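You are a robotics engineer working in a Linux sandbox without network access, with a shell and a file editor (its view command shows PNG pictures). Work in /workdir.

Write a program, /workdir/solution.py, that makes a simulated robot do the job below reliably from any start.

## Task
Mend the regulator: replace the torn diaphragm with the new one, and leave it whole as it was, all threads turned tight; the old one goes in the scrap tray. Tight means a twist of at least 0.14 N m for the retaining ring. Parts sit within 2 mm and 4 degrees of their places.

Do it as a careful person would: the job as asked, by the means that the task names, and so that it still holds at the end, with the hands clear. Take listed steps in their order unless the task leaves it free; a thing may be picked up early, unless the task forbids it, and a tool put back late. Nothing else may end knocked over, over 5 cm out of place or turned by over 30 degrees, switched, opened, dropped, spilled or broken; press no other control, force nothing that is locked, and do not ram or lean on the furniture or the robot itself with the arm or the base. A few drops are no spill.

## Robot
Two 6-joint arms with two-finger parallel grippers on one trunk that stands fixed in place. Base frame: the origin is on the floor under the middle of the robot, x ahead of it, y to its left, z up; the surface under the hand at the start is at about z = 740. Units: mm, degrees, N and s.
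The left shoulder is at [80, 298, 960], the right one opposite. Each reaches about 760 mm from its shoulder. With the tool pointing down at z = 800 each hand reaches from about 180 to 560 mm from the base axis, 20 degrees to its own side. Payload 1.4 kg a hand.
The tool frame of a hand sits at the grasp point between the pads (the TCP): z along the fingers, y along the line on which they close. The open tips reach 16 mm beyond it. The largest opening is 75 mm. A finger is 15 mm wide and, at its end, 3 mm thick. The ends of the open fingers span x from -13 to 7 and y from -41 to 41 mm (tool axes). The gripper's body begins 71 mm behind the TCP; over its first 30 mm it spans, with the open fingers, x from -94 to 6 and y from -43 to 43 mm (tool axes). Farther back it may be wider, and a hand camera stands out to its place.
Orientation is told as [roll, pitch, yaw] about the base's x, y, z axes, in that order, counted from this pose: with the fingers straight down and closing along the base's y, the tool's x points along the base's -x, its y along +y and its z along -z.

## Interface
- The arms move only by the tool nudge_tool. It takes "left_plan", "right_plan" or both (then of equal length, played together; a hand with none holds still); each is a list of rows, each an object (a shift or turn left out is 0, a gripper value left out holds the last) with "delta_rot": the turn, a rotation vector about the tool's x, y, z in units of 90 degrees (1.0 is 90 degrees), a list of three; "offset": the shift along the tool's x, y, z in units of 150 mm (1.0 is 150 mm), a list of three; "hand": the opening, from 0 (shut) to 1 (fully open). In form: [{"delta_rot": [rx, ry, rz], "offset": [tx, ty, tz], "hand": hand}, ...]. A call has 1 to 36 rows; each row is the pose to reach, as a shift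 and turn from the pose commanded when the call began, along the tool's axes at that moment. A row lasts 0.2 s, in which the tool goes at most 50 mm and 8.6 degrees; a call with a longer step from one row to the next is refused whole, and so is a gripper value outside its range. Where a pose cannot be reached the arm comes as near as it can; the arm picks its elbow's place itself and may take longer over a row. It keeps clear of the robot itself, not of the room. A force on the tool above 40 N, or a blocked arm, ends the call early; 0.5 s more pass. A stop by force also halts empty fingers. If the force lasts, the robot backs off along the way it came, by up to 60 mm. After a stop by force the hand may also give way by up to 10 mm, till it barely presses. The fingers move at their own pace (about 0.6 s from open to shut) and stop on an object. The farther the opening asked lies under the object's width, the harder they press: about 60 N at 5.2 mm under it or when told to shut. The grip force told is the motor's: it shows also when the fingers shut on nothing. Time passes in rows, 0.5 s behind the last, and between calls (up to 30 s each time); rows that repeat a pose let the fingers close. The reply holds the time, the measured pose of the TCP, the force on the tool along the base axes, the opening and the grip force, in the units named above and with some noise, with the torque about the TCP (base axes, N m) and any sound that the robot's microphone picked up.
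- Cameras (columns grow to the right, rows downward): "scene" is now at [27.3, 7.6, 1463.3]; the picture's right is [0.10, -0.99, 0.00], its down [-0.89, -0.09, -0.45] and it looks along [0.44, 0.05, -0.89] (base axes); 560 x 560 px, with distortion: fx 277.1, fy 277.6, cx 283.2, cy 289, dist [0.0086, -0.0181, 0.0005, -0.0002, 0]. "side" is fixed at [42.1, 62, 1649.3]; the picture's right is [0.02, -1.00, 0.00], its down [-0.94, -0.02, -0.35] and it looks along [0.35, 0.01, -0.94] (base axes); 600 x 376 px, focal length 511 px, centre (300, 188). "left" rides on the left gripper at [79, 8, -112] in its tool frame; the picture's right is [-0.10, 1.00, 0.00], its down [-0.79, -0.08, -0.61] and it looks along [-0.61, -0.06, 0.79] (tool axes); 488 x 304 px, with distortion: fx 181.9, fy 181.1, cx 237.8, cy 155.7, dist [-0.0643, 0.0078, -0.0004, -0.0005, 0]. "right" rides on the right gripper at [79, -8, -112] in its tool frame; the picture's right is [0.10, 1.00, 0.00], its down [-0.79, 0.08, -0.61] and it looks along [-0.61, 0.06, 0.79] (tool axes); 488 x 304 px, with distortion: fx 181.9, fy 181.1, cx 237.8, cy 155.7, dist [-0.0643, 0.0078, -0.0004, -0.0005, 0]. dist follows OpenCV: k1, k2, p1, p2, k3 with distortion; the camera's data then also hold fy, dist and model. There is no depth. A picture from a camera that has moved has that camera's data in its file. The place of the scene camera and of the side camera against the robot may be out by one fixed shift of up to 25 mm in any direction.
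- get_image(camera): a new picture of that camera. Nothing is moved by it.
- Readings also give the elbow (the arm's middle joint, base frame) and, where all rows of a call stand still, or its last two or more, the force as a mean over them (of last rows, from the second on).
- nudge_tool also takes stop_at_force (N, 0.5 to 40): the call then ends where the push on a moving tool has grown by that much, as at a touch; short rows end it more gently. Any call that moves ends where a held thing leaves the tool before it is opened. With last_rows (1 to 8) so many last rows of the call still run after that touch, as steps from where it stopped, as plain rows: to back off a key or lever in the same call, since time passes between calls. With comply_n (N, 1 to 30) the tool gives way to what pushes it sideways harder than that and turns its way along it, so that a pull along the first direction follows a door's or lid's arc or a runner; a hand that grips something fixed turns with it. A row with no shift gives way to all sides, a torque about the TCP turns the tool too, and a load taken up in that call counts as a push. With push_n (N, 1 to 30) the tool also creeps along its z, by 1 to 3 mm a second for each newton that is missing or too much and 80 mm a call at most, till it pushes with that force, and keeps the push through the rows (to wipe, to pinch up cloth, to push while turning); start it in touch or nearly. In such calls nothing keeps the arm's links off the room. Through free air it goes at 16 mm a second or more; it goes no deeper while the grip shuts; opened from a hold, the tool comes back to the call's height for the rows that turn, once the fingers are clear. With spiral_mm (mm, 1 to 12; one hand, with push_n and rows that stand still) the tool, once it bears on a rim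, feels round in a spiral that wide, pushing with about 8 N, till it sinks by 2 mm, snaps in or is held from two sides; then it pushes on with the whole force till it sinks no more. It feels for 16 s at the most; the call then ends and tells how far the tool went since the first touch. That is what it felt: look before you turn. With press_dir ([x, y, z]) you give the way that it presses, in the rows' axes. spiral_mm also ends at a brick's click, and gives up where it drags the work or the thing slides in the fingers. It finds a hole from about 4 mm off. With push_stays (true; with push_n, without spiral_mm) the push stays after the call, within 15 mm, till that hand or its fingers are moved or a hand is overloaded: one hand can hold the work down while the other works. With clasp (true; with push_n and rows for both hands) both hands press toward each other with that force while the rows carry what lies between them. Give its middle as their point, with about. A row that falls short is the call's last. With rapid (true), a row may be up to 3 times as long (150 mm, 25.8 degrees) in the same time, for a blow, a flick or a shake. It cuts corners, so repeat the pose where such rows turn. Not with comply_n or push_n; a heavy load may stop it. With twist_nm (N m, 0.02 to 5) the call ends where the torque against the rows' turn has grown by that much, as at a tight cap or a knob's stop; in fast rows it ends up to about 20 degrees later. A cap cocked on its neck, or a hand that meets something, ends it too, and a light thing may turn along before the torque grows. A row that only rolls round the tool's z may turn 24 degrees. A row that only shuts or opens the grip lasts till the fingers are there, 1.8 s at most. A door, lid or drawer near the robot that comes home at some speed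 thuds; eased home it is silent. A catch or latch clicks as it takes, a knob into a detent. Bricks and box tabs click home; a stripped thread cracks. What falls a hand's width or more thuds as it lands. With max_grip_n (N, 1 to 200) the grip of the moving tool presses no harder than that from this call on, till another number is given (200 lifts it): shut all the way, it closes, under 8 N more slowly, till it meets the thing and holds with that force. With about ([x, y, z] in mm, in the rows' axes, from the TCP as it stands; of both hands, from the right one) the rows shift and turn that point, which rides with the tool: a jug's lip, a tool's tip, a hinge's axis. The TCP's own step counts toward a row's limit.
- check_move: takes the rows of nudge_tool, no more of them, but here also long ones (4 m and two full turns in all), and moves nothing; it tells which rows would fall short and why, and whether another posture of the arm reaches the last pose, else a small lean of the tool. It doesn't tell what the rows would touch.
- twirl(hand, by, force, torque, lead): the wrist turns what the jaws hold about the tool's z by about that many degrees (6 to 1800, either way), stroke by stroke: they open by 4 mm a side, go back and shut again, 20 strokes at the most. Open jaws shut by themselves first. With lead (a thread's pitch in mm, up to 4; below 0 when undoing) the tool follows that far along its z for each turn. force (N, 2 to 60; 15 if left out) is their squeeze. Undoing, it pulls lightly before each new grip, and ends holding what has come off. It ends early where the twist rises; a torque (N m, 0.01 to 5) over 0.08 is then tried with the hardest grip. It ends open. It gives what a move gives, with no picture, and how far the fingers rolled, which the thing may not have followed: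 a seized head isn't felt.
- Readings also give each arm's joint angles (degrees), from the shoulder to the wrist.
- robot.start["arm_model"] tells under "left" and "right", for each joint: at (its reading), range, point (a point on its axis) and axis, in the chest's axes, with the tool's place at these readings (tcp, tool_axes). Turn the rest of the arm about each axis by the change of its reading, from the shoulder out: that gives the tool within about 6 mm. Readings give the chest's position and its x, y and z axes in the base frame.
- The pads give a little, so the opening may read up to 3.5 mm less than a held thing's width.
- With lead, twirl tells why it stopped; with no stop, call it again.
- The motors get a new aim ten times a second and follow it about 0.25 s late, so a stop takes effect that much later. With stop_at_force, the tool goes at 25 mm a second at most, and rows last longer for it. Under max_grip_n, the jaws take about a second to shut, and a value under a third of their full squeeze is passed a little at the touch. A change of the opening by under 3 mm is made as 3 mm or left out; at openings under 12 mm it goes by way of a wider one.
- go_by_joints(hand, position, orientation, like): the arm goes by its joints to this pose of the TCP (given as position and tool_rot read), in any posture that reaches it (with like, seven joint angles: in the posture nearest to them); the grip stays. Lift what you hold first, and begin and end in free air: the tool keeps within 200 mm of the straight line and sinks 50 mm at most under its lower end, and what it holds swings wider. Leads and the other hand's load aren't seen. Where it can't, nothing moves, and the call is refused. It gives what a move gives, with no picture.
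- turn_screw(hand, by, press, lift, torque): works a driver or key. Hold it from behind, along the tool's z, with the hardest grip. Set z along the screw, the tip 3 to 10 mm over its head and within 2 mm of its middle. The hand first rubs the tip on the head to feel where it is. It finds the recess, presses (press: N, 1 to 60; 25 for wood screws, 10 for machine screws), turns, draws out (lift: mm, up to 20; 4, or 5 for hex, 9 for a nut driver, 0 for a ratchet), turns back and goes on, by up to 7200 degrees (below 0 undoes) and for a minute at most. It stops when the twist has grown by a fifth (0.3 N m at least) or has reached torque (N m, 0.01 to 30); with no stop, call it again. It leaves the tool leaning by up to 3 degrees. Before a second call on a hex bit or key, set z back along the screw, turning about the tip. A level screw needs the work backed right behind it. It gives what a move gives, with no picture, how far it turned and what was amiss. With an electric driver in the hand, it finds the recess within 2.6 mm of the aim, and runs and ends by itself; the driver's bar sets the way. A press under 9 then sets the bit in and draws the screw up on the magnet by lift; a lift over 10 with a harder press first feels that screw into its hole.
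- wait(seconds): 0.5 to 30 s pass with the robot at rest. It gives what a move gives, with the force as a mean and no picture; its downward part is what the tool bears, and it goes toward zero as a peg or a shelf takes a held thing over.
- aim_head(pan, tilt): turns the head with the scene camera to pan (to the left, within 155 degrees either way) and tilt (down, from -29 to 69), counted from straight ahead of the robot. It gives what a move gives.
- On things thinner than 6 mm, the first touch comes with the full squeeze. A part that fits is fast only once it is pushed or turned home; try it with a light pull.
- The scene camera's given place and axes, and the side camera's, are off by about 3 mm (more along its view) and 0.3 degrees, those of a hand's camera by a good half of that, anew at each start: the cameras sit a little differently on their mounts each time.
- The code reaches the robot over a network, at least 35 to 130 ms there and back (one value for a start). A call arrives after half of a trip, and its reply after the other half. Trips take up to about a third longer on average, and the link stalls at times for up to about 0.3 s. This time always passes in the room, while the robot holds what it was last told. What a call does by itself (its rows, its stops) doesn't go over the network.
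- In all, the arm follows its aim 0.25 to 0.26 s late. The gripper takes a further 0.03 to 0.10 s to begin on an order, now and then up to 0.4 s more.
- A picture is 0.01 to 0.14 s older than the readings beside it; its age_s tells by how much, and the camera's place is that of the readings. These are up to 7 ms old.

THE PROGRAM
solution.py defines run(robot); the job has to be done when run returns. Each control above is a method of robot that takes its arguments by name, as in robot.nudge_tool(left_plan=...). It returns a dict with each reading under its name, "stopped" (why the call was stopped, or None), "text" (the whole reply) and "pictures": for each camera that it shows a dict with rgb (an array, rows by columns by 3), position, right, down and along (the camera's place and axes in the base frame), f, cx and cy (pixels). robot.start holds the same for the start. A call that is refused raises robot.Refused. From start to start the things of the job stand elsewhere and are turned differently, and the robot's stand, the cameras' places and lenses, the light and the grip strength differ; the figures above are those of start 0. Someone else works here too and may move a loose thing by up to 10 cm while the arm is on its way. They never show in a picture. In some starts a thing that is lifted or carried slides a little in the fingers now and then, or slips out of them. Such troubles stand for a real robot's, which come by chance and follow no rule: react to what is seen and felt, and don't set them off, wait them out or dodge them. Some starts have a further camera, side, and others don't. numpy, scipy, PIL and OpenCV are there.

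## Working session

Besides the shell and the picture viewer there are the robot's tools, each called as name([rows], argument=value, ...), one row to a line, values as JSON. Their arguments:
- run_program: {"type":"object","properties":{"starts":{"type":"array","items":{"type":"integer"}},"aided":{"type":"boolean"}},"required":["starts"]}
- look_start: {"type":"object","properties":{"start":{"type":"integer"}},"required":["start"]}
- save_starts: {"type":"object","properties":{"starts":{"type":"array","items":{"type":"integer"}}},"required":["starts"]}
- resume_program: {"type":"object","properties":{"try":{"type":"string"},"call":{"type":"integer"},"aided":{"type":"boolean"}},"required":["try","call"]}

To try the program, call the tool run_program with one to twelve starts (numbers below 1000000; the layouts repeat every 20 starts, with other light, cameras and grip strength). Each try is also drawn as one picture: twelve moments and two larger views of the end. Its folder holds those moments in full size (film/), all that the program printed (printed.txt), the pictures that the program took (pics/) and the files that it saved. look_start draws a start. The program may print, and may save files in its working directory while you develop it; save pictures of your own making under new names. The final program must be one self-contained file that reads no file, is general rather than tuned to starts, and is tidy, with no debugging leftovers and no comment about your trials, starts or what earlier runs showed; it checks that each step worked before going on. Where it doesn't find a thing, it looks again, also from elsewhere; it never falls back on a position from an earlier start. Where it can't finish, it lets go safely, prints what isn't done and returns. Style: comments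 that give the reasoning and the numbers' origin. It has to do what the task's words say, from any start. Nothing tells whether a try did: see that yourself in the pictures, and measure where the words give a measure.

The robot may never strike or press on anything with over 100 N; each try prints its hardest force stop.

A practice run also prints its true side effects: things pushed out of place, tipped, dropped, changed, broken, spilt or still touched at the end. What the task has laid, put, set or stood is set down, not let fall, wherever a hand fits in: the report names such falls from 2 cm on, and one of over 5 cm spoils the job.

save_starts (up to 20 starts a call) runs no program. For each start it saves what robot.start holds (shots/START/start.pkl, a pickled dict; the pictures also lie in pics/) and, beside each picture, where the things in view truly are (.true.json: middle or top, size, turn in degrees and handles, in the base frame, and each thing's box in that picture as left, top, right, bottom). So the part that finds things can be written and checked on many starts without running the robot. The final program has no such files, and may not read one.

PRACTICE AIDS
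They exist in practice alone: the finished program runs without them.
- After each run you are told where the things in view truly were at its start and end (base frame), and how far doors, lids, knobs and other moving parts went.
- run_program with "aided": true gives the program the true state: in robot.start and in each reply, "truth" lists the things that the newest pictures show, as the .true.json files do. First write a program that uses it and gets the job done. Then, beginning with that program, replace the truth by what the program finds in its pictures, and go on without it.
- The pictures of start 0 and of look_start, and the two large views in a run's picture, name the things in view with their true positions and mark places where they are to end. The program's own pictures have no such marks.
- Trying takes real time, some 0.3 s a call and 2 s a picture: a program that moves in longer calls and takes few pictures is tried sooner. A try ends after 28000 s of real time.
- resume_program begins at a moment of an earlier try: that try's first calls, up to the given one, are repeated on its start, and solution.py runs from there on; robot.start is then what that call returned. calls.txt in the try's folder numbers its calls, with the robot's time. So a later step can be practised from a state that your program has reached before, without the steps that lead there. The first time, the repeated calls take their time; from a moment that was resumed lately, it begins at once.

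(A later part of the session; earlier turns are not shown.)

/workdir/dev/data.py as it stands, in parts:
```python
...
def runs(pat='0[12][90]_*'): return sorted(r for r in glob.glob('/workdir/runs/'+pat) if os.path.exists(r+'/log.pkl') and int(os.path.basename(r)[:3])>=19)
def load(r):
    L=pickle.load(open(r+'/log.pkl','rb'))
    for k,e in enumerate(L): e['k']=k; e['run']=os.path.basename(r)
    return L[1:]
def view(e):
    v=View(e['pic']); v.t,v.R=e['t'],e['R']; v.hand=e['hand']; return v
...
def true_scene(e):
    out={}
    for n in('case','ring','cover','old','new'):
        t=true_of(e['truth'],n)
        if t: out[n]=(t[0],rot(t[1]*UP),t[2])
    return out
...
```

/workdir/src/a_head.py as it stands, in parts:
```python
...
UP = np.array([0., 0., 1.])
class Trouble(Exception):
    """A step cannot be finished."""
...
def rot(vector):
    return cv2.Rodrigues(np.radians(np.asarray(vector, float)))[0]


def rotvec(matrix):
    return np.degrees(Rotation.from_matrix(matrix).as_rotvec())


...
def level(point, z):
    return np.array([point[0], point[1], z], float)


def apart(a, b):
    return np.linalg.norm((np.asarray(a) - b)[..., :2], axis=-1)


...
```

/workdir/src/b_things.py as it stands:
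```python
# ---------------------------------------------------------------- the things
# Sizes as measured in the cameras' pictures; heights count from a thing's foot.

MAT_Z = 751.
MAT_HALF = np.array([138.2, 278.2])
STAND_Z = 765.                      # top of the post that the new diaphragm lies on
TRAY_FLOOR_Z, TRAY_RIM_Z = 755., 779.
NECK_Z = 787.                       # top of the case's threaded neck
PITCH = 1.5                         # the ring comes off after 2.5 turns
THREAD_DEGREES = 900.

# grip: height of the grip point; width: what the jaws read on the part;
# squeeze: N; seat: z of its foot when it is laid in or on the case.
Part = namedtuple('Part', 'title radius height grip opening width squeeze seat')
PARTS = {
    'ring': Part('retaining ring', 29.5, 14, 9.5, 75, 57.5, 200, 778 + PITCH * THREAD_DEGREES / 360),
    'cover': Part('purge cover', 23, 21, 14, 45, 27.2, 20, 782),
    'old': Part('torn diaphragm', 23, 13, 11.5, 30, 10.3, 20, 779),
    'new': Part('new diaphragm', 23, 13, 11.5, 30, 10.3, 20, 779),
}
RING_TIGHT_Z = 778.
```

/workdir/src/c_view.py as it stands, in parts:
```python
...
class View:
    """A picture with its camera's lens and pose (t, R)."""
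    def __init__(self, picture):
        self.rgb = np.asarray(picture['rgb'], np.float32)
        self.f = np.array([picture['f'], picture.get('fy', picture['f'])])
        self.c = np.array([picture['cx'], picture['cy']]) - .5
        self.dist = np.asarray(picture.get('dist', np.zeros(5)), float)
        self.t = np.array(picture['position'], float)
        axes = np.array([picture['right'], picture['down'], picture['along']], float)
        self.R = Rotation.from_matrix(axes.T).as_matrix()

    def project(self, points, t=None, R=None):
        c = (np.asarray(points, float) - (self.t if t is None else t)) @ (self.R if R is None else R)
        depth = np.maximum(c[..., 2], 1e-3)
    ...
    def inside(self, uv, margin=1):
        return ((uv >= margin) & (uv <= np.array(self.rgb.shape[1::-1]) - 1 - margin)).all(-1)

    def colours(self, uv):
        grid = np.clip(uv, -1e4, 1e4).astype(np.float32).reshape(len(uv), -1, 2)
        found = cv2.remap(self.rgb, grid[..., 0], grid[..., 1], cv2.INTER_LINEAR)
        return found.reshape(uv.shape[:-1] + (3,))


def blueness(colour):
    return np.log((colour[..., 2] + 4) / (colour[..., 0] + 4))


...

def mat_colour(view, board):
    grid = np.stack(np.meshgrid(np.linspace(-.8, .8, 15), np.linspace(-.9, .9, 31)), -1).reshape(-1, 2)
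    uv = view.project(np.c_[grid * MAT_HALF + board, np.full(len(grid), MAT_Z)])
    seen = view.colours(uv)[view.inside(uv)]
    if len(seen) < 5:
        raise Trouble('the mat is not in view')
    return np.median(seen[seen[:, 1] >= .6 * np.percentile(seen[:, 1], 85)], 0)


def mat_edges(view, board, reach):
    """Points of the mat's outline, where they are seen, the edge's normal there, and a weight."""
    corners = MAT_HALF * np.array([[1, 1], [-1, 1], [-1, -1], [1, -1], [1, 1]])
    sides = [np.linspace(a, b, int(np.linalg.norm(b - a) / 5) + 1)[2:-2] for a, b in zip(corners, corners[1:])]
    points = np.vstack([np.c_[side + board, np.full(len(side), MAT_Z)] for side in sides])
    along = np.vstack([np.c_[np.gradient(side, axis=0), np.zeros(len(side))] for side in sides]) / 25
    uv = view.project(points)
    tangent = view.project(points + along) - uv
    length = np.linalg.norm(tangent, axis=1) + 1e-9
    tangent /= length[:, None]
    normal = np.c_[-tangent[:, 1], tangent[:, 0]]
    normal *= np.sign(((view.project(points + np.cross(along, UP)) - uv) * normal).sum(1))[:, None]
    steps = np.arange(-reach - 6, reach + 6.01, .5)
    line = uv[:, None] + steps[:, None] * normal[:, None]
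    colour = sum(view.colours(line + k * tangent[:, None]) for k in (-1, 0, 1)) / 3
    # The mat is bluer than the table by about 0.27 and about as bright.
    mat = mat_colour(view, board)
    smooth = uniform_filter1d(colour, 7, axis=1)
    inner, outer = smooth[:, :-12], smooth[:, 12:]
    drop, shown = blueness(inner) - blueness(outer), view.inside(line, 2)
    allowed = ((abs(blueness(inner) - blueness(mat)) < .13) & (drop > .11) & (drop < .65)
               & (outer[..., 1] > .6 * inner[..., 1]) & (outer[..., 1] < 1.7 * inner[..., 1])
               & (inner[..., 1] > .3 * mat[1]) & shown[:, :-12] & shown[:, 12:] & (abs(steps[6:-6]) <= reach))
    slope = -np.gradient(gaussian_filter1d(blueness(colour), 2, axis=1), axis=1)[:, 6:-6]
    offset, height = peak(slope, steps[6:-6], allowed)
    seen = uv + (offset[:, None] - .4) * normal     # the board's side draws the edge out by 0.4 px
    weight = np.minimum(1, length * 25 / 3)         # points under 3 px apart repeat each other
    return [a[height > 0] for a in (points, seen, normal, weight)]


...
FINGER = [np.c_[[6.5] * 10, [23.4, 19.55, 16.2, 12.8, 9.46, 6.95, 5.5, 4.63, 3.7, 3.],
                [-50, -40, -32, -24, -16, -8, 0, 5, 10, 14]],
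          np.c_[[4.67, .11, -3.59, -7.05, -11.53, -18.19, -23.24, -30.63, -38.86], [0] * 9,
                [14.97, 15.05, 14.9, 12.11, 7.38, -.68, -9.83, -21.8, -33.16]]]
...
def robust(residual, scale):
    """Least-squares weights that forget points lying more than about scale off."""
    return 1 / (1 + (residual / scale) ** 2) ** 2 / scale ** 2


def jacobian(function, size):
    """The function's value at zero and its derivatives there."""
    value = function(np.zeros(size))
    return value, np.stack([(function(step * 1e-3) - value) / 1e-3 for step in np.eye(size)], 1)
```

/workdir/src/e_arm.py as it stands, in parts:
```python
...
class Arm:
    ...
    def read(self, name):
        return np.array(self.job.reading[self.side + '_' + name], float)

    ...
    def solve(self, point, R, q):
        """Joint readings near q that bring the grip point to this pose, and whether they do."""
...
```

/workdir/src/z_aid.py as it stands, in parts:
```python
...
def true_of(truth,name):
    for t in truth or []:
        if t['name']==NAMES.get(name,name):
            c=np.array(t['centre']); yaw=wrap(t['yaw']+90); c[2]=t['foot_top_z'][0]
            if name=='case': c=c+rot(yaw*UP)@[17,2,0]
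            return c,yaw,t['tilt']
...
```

View /workdir/tmp/m1.png

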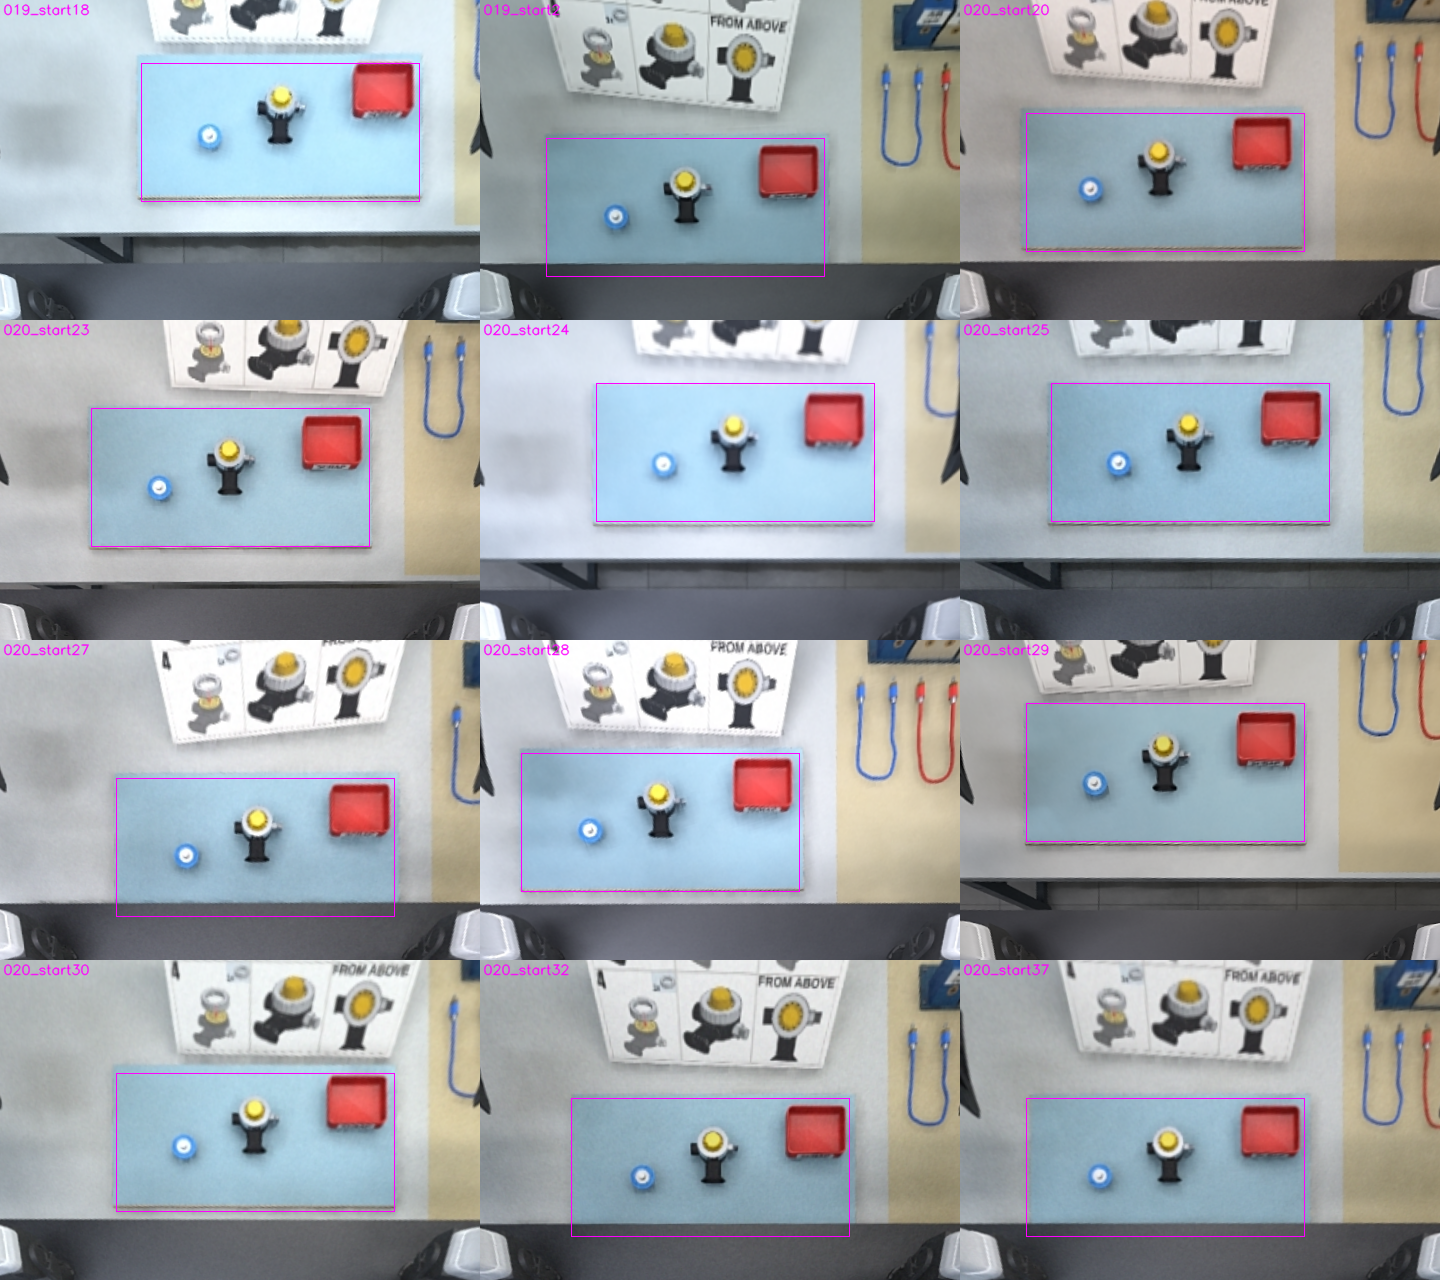

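```bash
cd /workdir; cp -r src tmp/src_aided; python - <<'EOF'
s=open('src/c_view.py').read()
s=s.replace('''        self.R = Rotation.from_matrix(axes.T).as_matrix()
''','''        self.R = Rotation.from_matrix(axes.T).as_matrix()
        self.hand = None            # TCP, tool axes and opening of the hand that carries the camera
        self.like = None            # see likeness()
''')
a=s.index('def mat_colour'); b=s.index('    uv = view.project(points)\n    tangent')
s=s[:a]+'''def grid(centre, half, step):
    """Points on a level square round the centre."""
    steps = np.arange(-round(half / step), round(half / step) + 1) * step
    return centre + np.stack(np.meshgrid(steps, steps, 0, indexing='ij'), -1)[:, :, 0]


class Mat:
    """The blue mat that the job lies on."""

    def __init__(self, centre, yaw):
        self.centre, self.yaw, self.axes = level(centre, MAT_Z), yaw, rot(yaw * UP).T[:2]

    def points(self, xy):
        return self.centre + xy @ self.axes

    def margin(self, points):
        """How far inside the mat's outline the points lie."""
        return (MAT_HALF - abs((points - self.centre) @ self.axes.T)).min(-1)


def mat_colour(view, mat):
    shares = np.stack(np.meshgrid(np.linspace(-.8, .8, 15), np.linspace(-.9, .9, 31)), -1).reshape(-1, 2)
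    uv = view.project(mat.points(shares * MAT_HALF))
    seen = view.colours(uv)[view.inside(uv)]
    if len(seen) < 5:
        raise Trouble('the mat is not in view')
    return np.median(seen[seen[:, 1] >= .6 * np.percentile(seen[:, 1], 85)], 0)


def mat_edges(view, mat, reach):
    """Points of the mat's outline, where they are seen, the edge's normal there, and a weight."""
    corners = mat.points(MAT_HALF * np.array([[1, 1], [-1, 1], [-1, -1], [1, -1], [1, 1]]))
    sides = [np.linspace(a, b, int(np.linalg.norm(b - a) / 5) + 1)[2:-2] for a, b in zip(corners, corners[1:])]
    points, along = np.vstack(sides), np.vstack([np.gradient(side, axis=0) for side in sides]) / 25
'''+s[b:]
s=s.replace('''    mat = mat_colour(view, board)
''','''    blue = mat_colour(view, mat)
''').replace("blueness(mat)) < .13","blueness(blue)) < .13").replace("> .3 * mat[1])","> .3 * blue[1])")
s+='''

def misfit(view, points, seen, normal):
    """How far the points lie off their edges (px), and how that changes with the camera's shift and turn."""
    return jacobian(lambda d: ((view.project(points, view.t + d[:3], rot(d[3:]) @ view.R) - seen) * normal).sum(1), 6)


def align(view, mat):
    """Correct the head camera's pose by the mat's outline; returns how many of its points fit."""
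    change, certainty = np.zeros(6), np.diag(1 / np.square([20, 20, 15, .4, .4, 2]))
    for reach in (12, 5, 3):
        points, seen, normal, weight = mat_edges(view, mat, reach)
        for scale in np.repeat([reach / 1.5, reach / 3, reach / 6], 2):
            residual, A = misfit(view, points, seen, normal)
            w = weight * robust(residual, scale)
            step = -np.linalg.solve(A.T @ (A * w[:, None]) + certainty, A.T @ (w * residual) + certainty @ change)
            change, view.t, view.R = change + step, view.t + step[:3], rot(step[3:]) @ view.R
    return int((abs(residual) < .7).sum())


def find_mat(view):
    """The mat in a head picture: a rectangle of its size that is bluer than what surrounds it."""
    points = grid(np.array([420, 0, MAT_Z]), 600, 4)
    uv = view.project(points)
    colour, near = view.colours(uv), (abs(points[..., 0] - 420) < 300) & (abs(points[..., 1]) < 480) & view.inside(uv)
    if not near.any():
        return None
    bright = view.inside(uv) & (colour[..., 1] > .65 * np.median(colour[near][:, 1]))
    # The mat fills about a quarter of what is within reach, the table most of the rest.
    table, blue = np.percentile(blueness(colour[near & bright]), (45, 88))
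    vote = (np.clip(2 * (blueness(colour) - table) / max(blue - table, .05) - 1, -1, 1) * bright).astype(np.float32)
    best = (0, None)
    for yaw in range(-44, 46, 2):
        margin = Mat(np.zeros(3), yaw).margin(grid(np.zeros(3), 320, 4))
        score = cv2.filter2D(vote, -1, (np.clip(margin / 4, -1, 1) * (abs(margin) < 30)).astype(np.float32)) * near
        if score.max() > best[0]:
            best = score.max(), Mat(points.reshape(-1, 3)[score.argmax()], yaw)
    t, R, mat = view.t, view.R, best[1]
    if mat is None or align(view, mat) < 60:
        return None
    # Seen from the corrected camera the mat lies right; carry both back to where the head stands.
    back = rotvec(R @ view.R.T)[2]
    mat = Mat(t + rot(back * UP) @ (mat.centre - view.t), mat.yaw + back)
    view.t, view.R = level(t, view.t[2]), rot(back * UP) @ view.R
    return mat
'''
open('src/c_view.py','w').write(s)
EOF
cat > src/d_parts.py <<'EOF'


# ------------------------------------------------------------ finding the parts

MAT, BLACK, YELLOW, BLUE, TAN, GREY, RED, MIRROR = range(8)
# Per material: log(red / green), log(blue / green) and log(green), each less the mat's, which
# takes out the camera's cast and exposure; then the spreads of these three over many cameras.
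COLOURS = np.float32([[-.015, 0, -.2, .045, .04, .35], [.1, .02, -1.65, .12, .09, .3], [.37, -1.5, -.35, .08, .45, .45],
                      [-.5, .4, -.55, .17, .1, .45], [.32, -.39, -.3, .07, .09, .35],
                      [.145, -.04, -.25, .045, .045, .38], [1.25, -.13, -1, .3, .1, .45]])

# Each thing as a few cylinders: material of the end face and of the wall, bore and outer
# radius, extent along the axis, and for the case's side tubes the bearing of that axis.
Piece = namedtuple('Piece', 'face wall bore radius start end bearing', defaults=[None])
BOSS = [Piece(GREY, GREY, 0, 13.2, 2.8, 3), Piece(GREY, GREY, 0, 5.8, 3, 12.8)]
SHAPES = {
    'ring': [Piece(GREY, MIRROR, 26.4, 29.3, 0, 11), Piece(GREY, MIRROR, 19.4, 29.1, 11, 13.6)],
    'cover': [Piece(YELLOW, YELLOW, 0, 23.4, .5, 4), Piece(YELLOW, YELLOW, 0, 13.5, 4, 20.7)],
    'old': [Piece(TAN, TAN, 0, 23.2, .5, 2.9)] + BOSS,
    'new': [Piece(BLUE, BLUE, 0, 23.2, .5, 2.9)] + BOSS,
    'case': [Piece(BLACK, BLACK, 0, 28.9, 2, 25.3), Piece(BLACK, BLACK, 23.65, 25.8, 25.3, 35.4),
             Piece(BLACK, BLACK, 0, 14.5, 24, 63, 180), Piece(BLACK, BLACK, 0, 11, 24, 44, 90),
             Piece(MIRROR, MIRROR, 0, 9, 24, 48, -90)],
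    'tray': [Piece(RED, RED, 0, 53, 0, 4), Piece(RED, RED, 49, 53, 4, 28)],     # its box, taken as round
}
TUBE_Z = 13.5
Thing = namedtuple('Thing', 'pieces foot R')
SHIFT, RISE, TILT, SPIN = np.eye(6)[:2], np.eye(6)[2:3], 4 * np.eye(6)[3:5], 4 * np.eye(6)[5:]


def cast(eye, points, things):
    """The material that the eye sees toward each point, and how far off, in units of that way."""
    material, depth = np.full(points.shape[:-1], MAT), np.full(points.shape[:-1], np.inf)
    for thing in things:
        for piece in thing.pieces:
            origin, R = thing.foot, thing.R
            if piece.bearing is not None:
                origin, R = origin + TUBE_Z * R[:, 2], R @ rot(piece.bearing * UP) @ rot([0, 90, 0])
            o, d = (eye - origin) @ R, (points - eye) @ R + 1e-9
            ends = (piece.start - o[2]) / d[..., 2], (piece.end - o[2]) / d[..., 2]
            across = d[..., 0] ** 2 + d[..., 1] ** 2
            closest = -(d[..., :2] @ o[:2]) / across
            hole, half = (np.sqrt(np.maximum(0, closest ** 2 + (r * r - o[:2] @ o[:2]) / across))
                          for r in (piece.bore, piece.radius))
            enter = np.maximum(np.minimum(*ends), closest - half)
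            enter = np.where(abs(enter - closest) < hole, closest + hole, enter)
            hit = enter < np.minimum(np.minimum(np.maximum(*ends), closest + half), depth)
            material[hit] = np.where(enter == np.minimum(*ends), piece.face, piece.wall)[hit]
            depth[hit] = enter[hit]
    return material, depth


def likeness(view, mat):
    """Per pixel and material, how much the pixel looks like it; all zero on the fingers."""
    log = np.log((cv2.GaussianBlur(view.rgb, (0, 0), .5) + 4) / (mat_colour(view, mat) + 4))
    tone = np.dstack([log[..., 0] - log[..., 1], log[..., 2] - log[..., 1], log[..., 1]])
    like = np.dstack([(1 + (((tone - row[:3]) / row[3:]) ** 2).sum(2) / 4) ** -4 for row in COLOURS])
    like /= like.sum(2, keepdims=True) + .003
    # Polished walls mostly mirror the mat.
    like = np.dstack([like, like[..., MAT] + .6 * (like[..., BLACK] + like[..., GREY])])
    if view.hand:
        tcp, R, width = view.hand
        fingers = np.zeros(like.shape[:2], np.uint8)
        for side in (1, -1):
            points = (np.vstack(FINGER + [[[-50, 0, -50], [-50, 24, -60]]]) + [0, width / 2, 0]) * [1, side, 1]
            cv2.fillConvexPoly(fingers, cv2.convexHull(view.project(tcp + points @ R.T).round().astype(np.int32)), 1)
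        like[cv2.dilate(fingers, np.ones((3, 3))) > 0] = 0
    return like


def sample(view, points):
    uv = np.clip(view.project(points), -1e4, 1e4).astype(np.float32)
    return np.dstack([cv2.remap(view.like[..., k:k + 4], uv, None, cv2.INTER_LINEAR) for k in (0, 4)])


def frame(view, thing):
    """The middle and half width of a level square that holds the thing's picture, with a border."""
    top = max(piece.end for piece in thing.pieces if piece.bearing is None)
    radius = max(piece.radius if piece.bearing is None else piece.end for piece in thing.pieces)
    middle = thing.foot + top / 2 * thing.R[:, 2]
    return middle, radius + 7 + top / 2 * min(2, apart(middle, view.t) / max(view.t[2] - middle[2], 1))


def marks(material):
    """The materials that tell a thing from its surroundings."""
    return [m for m in np.unique(material) if m not in (MAT, MIRROR) and (material == m).mean() > .01]


def search(view, thing, reach, mat, held=()):
    """The thing, shifted by up to reach to where each of its materials stands out best, and that score."""
    middle, half = frame(view, thing)
    half, step = 2 * round(half / 2), 2
    material = cast(view.t, grid(middle, half, step), [thing])[0]
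    points = grid(middle, half + 2 * round(reach / 2), step)
    like = sample(view, points) * np.isinf(cast(view.t, points, held)[1])[..., None]
    feet = grid(thing.foot, 2 * round(reach / 2), step)
    score = np.zeros(feet.shape[:2])
    for m in marks(material):
        pattern = np.where(material == m, 1 / (material == m).sum(), -1 / (material != m).sum())
        score += cv2.matchTemplate(like[..., m].astype(np.float32), pattern.astype(np.float32), cv2.TM_CCORR)
    score[mat.margin(feet) < -20] = -1      # the leaflet beyond the mat shows the same parts
    return thing._replace(foot=feet.reshape(-1, 3)[score.argmax()]), score.max()


def refine(view, thing, others, steps):
    """Nudge the pose by ever smaller steps (shifts in mm, turns in degrees) while the match improves.

    Returns the thing and, for the worst of its materials, the share of its visible area that shows it.
    """
    middle, half = frame(view, thing)
    points = grid(middle, half, max(.9, np.linalg.norm(middle - view.t) / view.f[0] / 2))
    like = sample(view, points).reshape(-1, 8)
    points, shown = points.reshape(-1, 3), like.sum(1) > .05
    behind, depth = cast(view.t, points, others)

    def match(change):
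        moved = Thing(thing.pieces, thing.foot + change[:3], rot(change[3:]) @ thing.R)
        material, own = cast(view.t, points, [moved])
        values = like[np.arange(len(like)), np.where(own < depth, material, behind)]
        return values.sum(), moved, values, material, shown & (own < depth)

    change, best = np.zeros(6), match(np.zeros(6))
    for size in (1, 1, 1, 1, .5, .5, .25, .25):
        for step in np.r_[steps, -steps] * size:
            trial = match(change + step)
            if trial[0] > best[0]:
                change, best = change + step, trial
    _, thing, values, material, visible = best
    # What is hidden does not count against a thing, unless hardly any of it shows.
    return thing, min(values[visible & (material == m)].sum()
                      / max((visible & (material == m)).sum(), .15 * (material == m).sum()) for m in marks(material))
EOF
cat >> dev/data.py <<'EOF'
SEAT={'cover':782,'old':779,'new':779}
def mat_of(e):
    b=e['board']
    if b is None: b=true_of(e['truth'],'regulator job board')[0]
    return Mat(b[:2],b[2] if len(b)==3 and abs(b[2])<90 else 0)
def things_of(e):
    return {n:Thing(SHAPES[n],f,R) for n,(f,R,t) in true_scene(e).items()}
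def assembly(e,foot,yaw):
    P=list(SHAPES['case']); sc=true_scene(e)
    for n in e['stack']:
        dz=(sc['ring'][0][2] if n=='ring' and n in sc else SEAT.get(n,780))-MAT_Z
        P+=[p._replace(start=p.start+dz,end=p.end+dz) for p in SHAPES[n]]
    return Thing(P,foot,rot(yaw*UP))
def yaw_of(R): return np.degrees(np.arctan2(R[1,0],R[0,0]))
def tilt_of(R): return np.degrees(np.arccos(np.clip(R[2,2],-1,1)))
EOF
cat > tmp/sc.py <<'EOF'
import sys,time; sys.path.insert(0,'/workdir/dev')
from data import *
import viz
pics=[(r[-9:],load(r)[0]['pic'],load(r)[0]['truth']) for r in runs()]
for s in range(20):
    st=pickle.load(open('shots/%d/start.pkl'%s,'rb')); pics.append(('shot%d'%s,st['pictures']['scene'],list(viz.truth(s).values())))
for name,pic,truth in pics:
    t0=time.time(); v=View(pic); z0=v.t[2]; mat=find_mat(v)
    if mat is None: print(name,'no mat'); continue
    off=mat.centre-level(true_of(truth,'regulator job board')[0],MAT_Z); v.like=likeness(v,mat); line='%s off %s yaw %.2f dz %.1f n %d'%(name,off[:2].round(1),mat.yaw,v.t[2]-z0,align(v,mat))
    e=dict(stack=['old','cover','ring'],truth=truth)
    for n in('case','tray','new'):
        th=assembly(e,mat.centre,90) if n=='case' else Thing(SHAPES[n],level(mat.centre,765 if n=='new' else 751),np.eye(3))
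        th=search(v,th,300,mat)[0]
        if n=='case': th=max((search(v,th._replace(R=rot(y*UP)),8,mat) for y in range(0,360,15)),key=lambda a:a[1])[0]
        th=search(v,th,10,mat)[0]
        th,q=refine(v,th,[],np.r_[SHIFT,SPIN] if n=='case' else SHIFT)
        line+=' | %s %s q%.2f'%(n,(th.foot-true_of(truth,n)[0]-off)[:2].round(1),q)+(' %.0f'%yaw_of(th.R) if n=='case' else '')
    print(line,'%.1fs'%(time.time()-t0))
EOF
python tmp/sc.py
```

```text
9_start18 off [10.6  6.3] yaw 0.18 dz -10.8 n 283 | case [-1.5 -1.2] q0.67 0 | tray [ 4.3 -4. ] q0.85 | new [-2.5  0.8] q0.60 0.9s
19_start2 off [ 4.7 -5.2] yaw 0.11 dz -7.7 n 208 | case [1.5 0. ] q0.75 1 | tray [ 5.8 -1.2] q0.88 | new [-0.5  0.8] q0.75 0.8s
0_start20 off [21.5  8.6] yaw 0.21 dz -7.1 n 320 | case [ 0.  -0.2] q0.73 0 | tray [4.8 0.8] q0.87 | new [-1.8  1.2] q0.72 0.9s
0_start23 off [ 7.4 -0.8] yaw 0.21 dz -10.8 n 320 | case [ 0.2 -0.2] q0.75 0 | tray [ 4.2 -1.3] q0.88 | new [-1.2  1. ] q0.77 0.9s
0_start24 off [10.9  5.2] yaw -0.02 dz -6.3 n 293 | case [-0.5 -0.8] q0.60 0 | tray [ 4.2 -4. ] q0.85 | new [-2.2  0.7] q0.58 0.9s
0_start25 off [8.3 3.7] yaw -0.05 dz -11.8 n 299 | case [-0.2 -0.2] q0.69 0 | tray [4.8 1. ] q0.86 | new [-1.2  0.8] q0.77 0.9s
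0_start27 off [ 6.7 -0.9] yaw 0.11 dz -10.9 n 208 | case [1.2 0. ] q0.72 0 | tray [ 4. -3.] q0.89 | new [0.2 1. ] q0.79 0.8s
0_start28 off [13.2 -3.7] yaw 0.16 dz -10.2 n 320 | case [-0.8 -1. ] q0.74 1 | tray [ 3.5 -1.5] q0.88 | new [-1.8  0.5] q0.79 0.8s
0_start29 off [ 4.  -1.8] yaw -0.03 dz -5.1 n 320 | case [0. 0.] q0.71 1 | tray [ 3.2 -0.5] q0.85 | new [-0.8  1.2] q0.68 0.9s
0_start30 off [18.9  7.4] yaw -0.20 dz -9.2 n 320 | case [ 0.  -0.8] q0.67 0 | tray [ 2.  -2.5] q0.87 | new [-1.2  0.5] q0.75 0.8s
0_start32 off [ 4.7 -5.7] yaw 0.14 dz -10.7 n 207 | case [1.5 0. ] q0.73 1 | tray [ 5. -0.] q0.88 | new [0.  1.2] q0.75 0.9s
0_start37 off [10.9 -6.4] yaw -0.00 dz -1.0 n 208 | case [ 1.2 -0.2] q0.75 0 | tray [ 4.  -1.2] q0.88 | new [0. 1.] q0.75 0.8s
shot0 off [15.8  2.8] yaw -0.16 dz -7.9 n 276 | case [ 0.  -0.5] q0.72 0 | tray [ 6. 10.] q0.72 | new [-1.5  1. ] q0.76 0.8s
shot1 off [ 8.  -2.6] yaw 0.16 dz -4.8 n 206 | case [-0.2  0. ] q0.75 -1 | tray [-1.5 -9.7] q0.73 | new [-1.2  1.3] q0.68 0.8s
shot2 off [ 4.8 -4.5] yaw 0.14 dz -7.6 n 166 | case [1.8 0. ] q0.73 1 | tray [  7.5 -23.5] q0.61 | new [-0.5  0.8] q0.76 0.8s
shot3 off [14.5 -3.9] yaw -0.03 dz -9.1 n 219 | case [0.  0.2] q0.75 2 | tray [-5.5 -5. ] q0.64 | new [-1.  1.] q0.75 0.9s
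shot4 off [17.2 -7. ] yaw -0.33 dz -7.8 n 210 | case [-0.2  0.5] q0.69 0 | tray [-5.5  3.8] q0.68 | new [-12.2 -76.5] q0.00 0.8s
shot5 off [13.5 -4.1] yaw -0.14 dz -11.4 n 225 | case [0. 0.] q0.70 0 | tray [  8.  -29.5] q0.57 | new [-0.5  1. ] q0.53 0.8s
shot6 off [8.1 1.9] yaw 0.18 dz -9.8 n 270 | case [-0.5  0. ] q0.78 0 | tray [3.2 3.5] q0.77 | new [-2.   1.2] q0.77 0.9s
shot7 off [10.8 -2.4] yaw 0.11 dz -7.7 n 197 | case [1.5 0. ] q0.72 0 | tray [ 5. -1.] q0.88 | new [0. 1.] q0.77 0.8s
shot8 off [14.4  9.6] yaw 0.20 dz -12.0 n 268 | case [-0.2  0. ] q0.73 2 | tray [  4.  -17.5] q0.38 | new [-2.5  0.8] q0.72 0.9s
shot9 off [14.1  8. ] yaw -0.08 dz -0.9 n 169 | case [-0.2 -1.5] q0.74 0 | tray [10.2 23.2] q0.14 | new [-1.8  2. ] q0.54 0.9s
shot10 off [10.6 -1.1] yaw 0.18 dz -13.5 n 290 | case [ 0.  -0.5] q0.71 0 | tray [ 4. -4.] q0.88 | new [-2.   0.5] q0.76 0.8s
shot11 off [17.2  5.7] yaw 0.07 dz -5.3 n 205 | case [0.  0.2] q0.71 0 | tray [5.8 4. ] q0.53 | new [  54.5 -326. ] q0.00 0.8s
shot12 off [0.4 4.7] yaw 0.29 dz -3.4 n 184 | case [1.8 0.2] q0.77 1 | tray [5.8 1.5] q0.88 | new [0.  0.5] q0.78 0.9s
shot13 off [7.  9.4] yaw 0.27 dz -7.8 n 259 | case [ 0.2 -1. ] q0.75 0 | tray [-5.5 -6.2] q0.61 | new [-1.8  0.8] q0.76 0.9s
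shot14 off [ 3.6 -0. ] yaw -0.27 dz -2.3 n 196 | case [ 0.5 -2.5] q0.70 0 | tray [ 59.  -18.8] q0.02 | new [0.2 0.5] q0.75 0.9s
shot15 off [ 3.1 -4.3] yaw -0.09 dz -4.6 n 193 | case [ 1.  -0.8] q0.77 0 | tray [ 1.8 11.5] q0.69 | new [0. 1.] q0.74 0.9s
shot16 off [ 4.2 -2.6] yaw 0.11 dz -9.4 n 188 | case [ 1.  -0.5] q0.75 0 | tray [ 5.5 35.5] q0.48 | new [0. 1.] q0.75 0.9s
shot17 off [-2.9  2.1] yaw -0.17 dz -10.0 n 127 | case [1.2 0.2] q0.76 1 | tray [6. 6.] q0.81 | new [0.  1.5] q0.78 0.9s
shot18 off [11.6  3.3] yaw 0.23 dz -11.9 n 197 | case [-1.5  0.2] q0.67 0 | tray [ 4.2 21.5] q0.59 | new [-2.5  1.2] q0.40 0.9s
shot19 off [ 4.  -0.5] yaw 0.28 dz -3.3 n 169 | case [1. 0.] q0.77 0 | tray [  7.8 -29.5] q0.57 | new [-0.2  1.5] q0.72 0.9s
```

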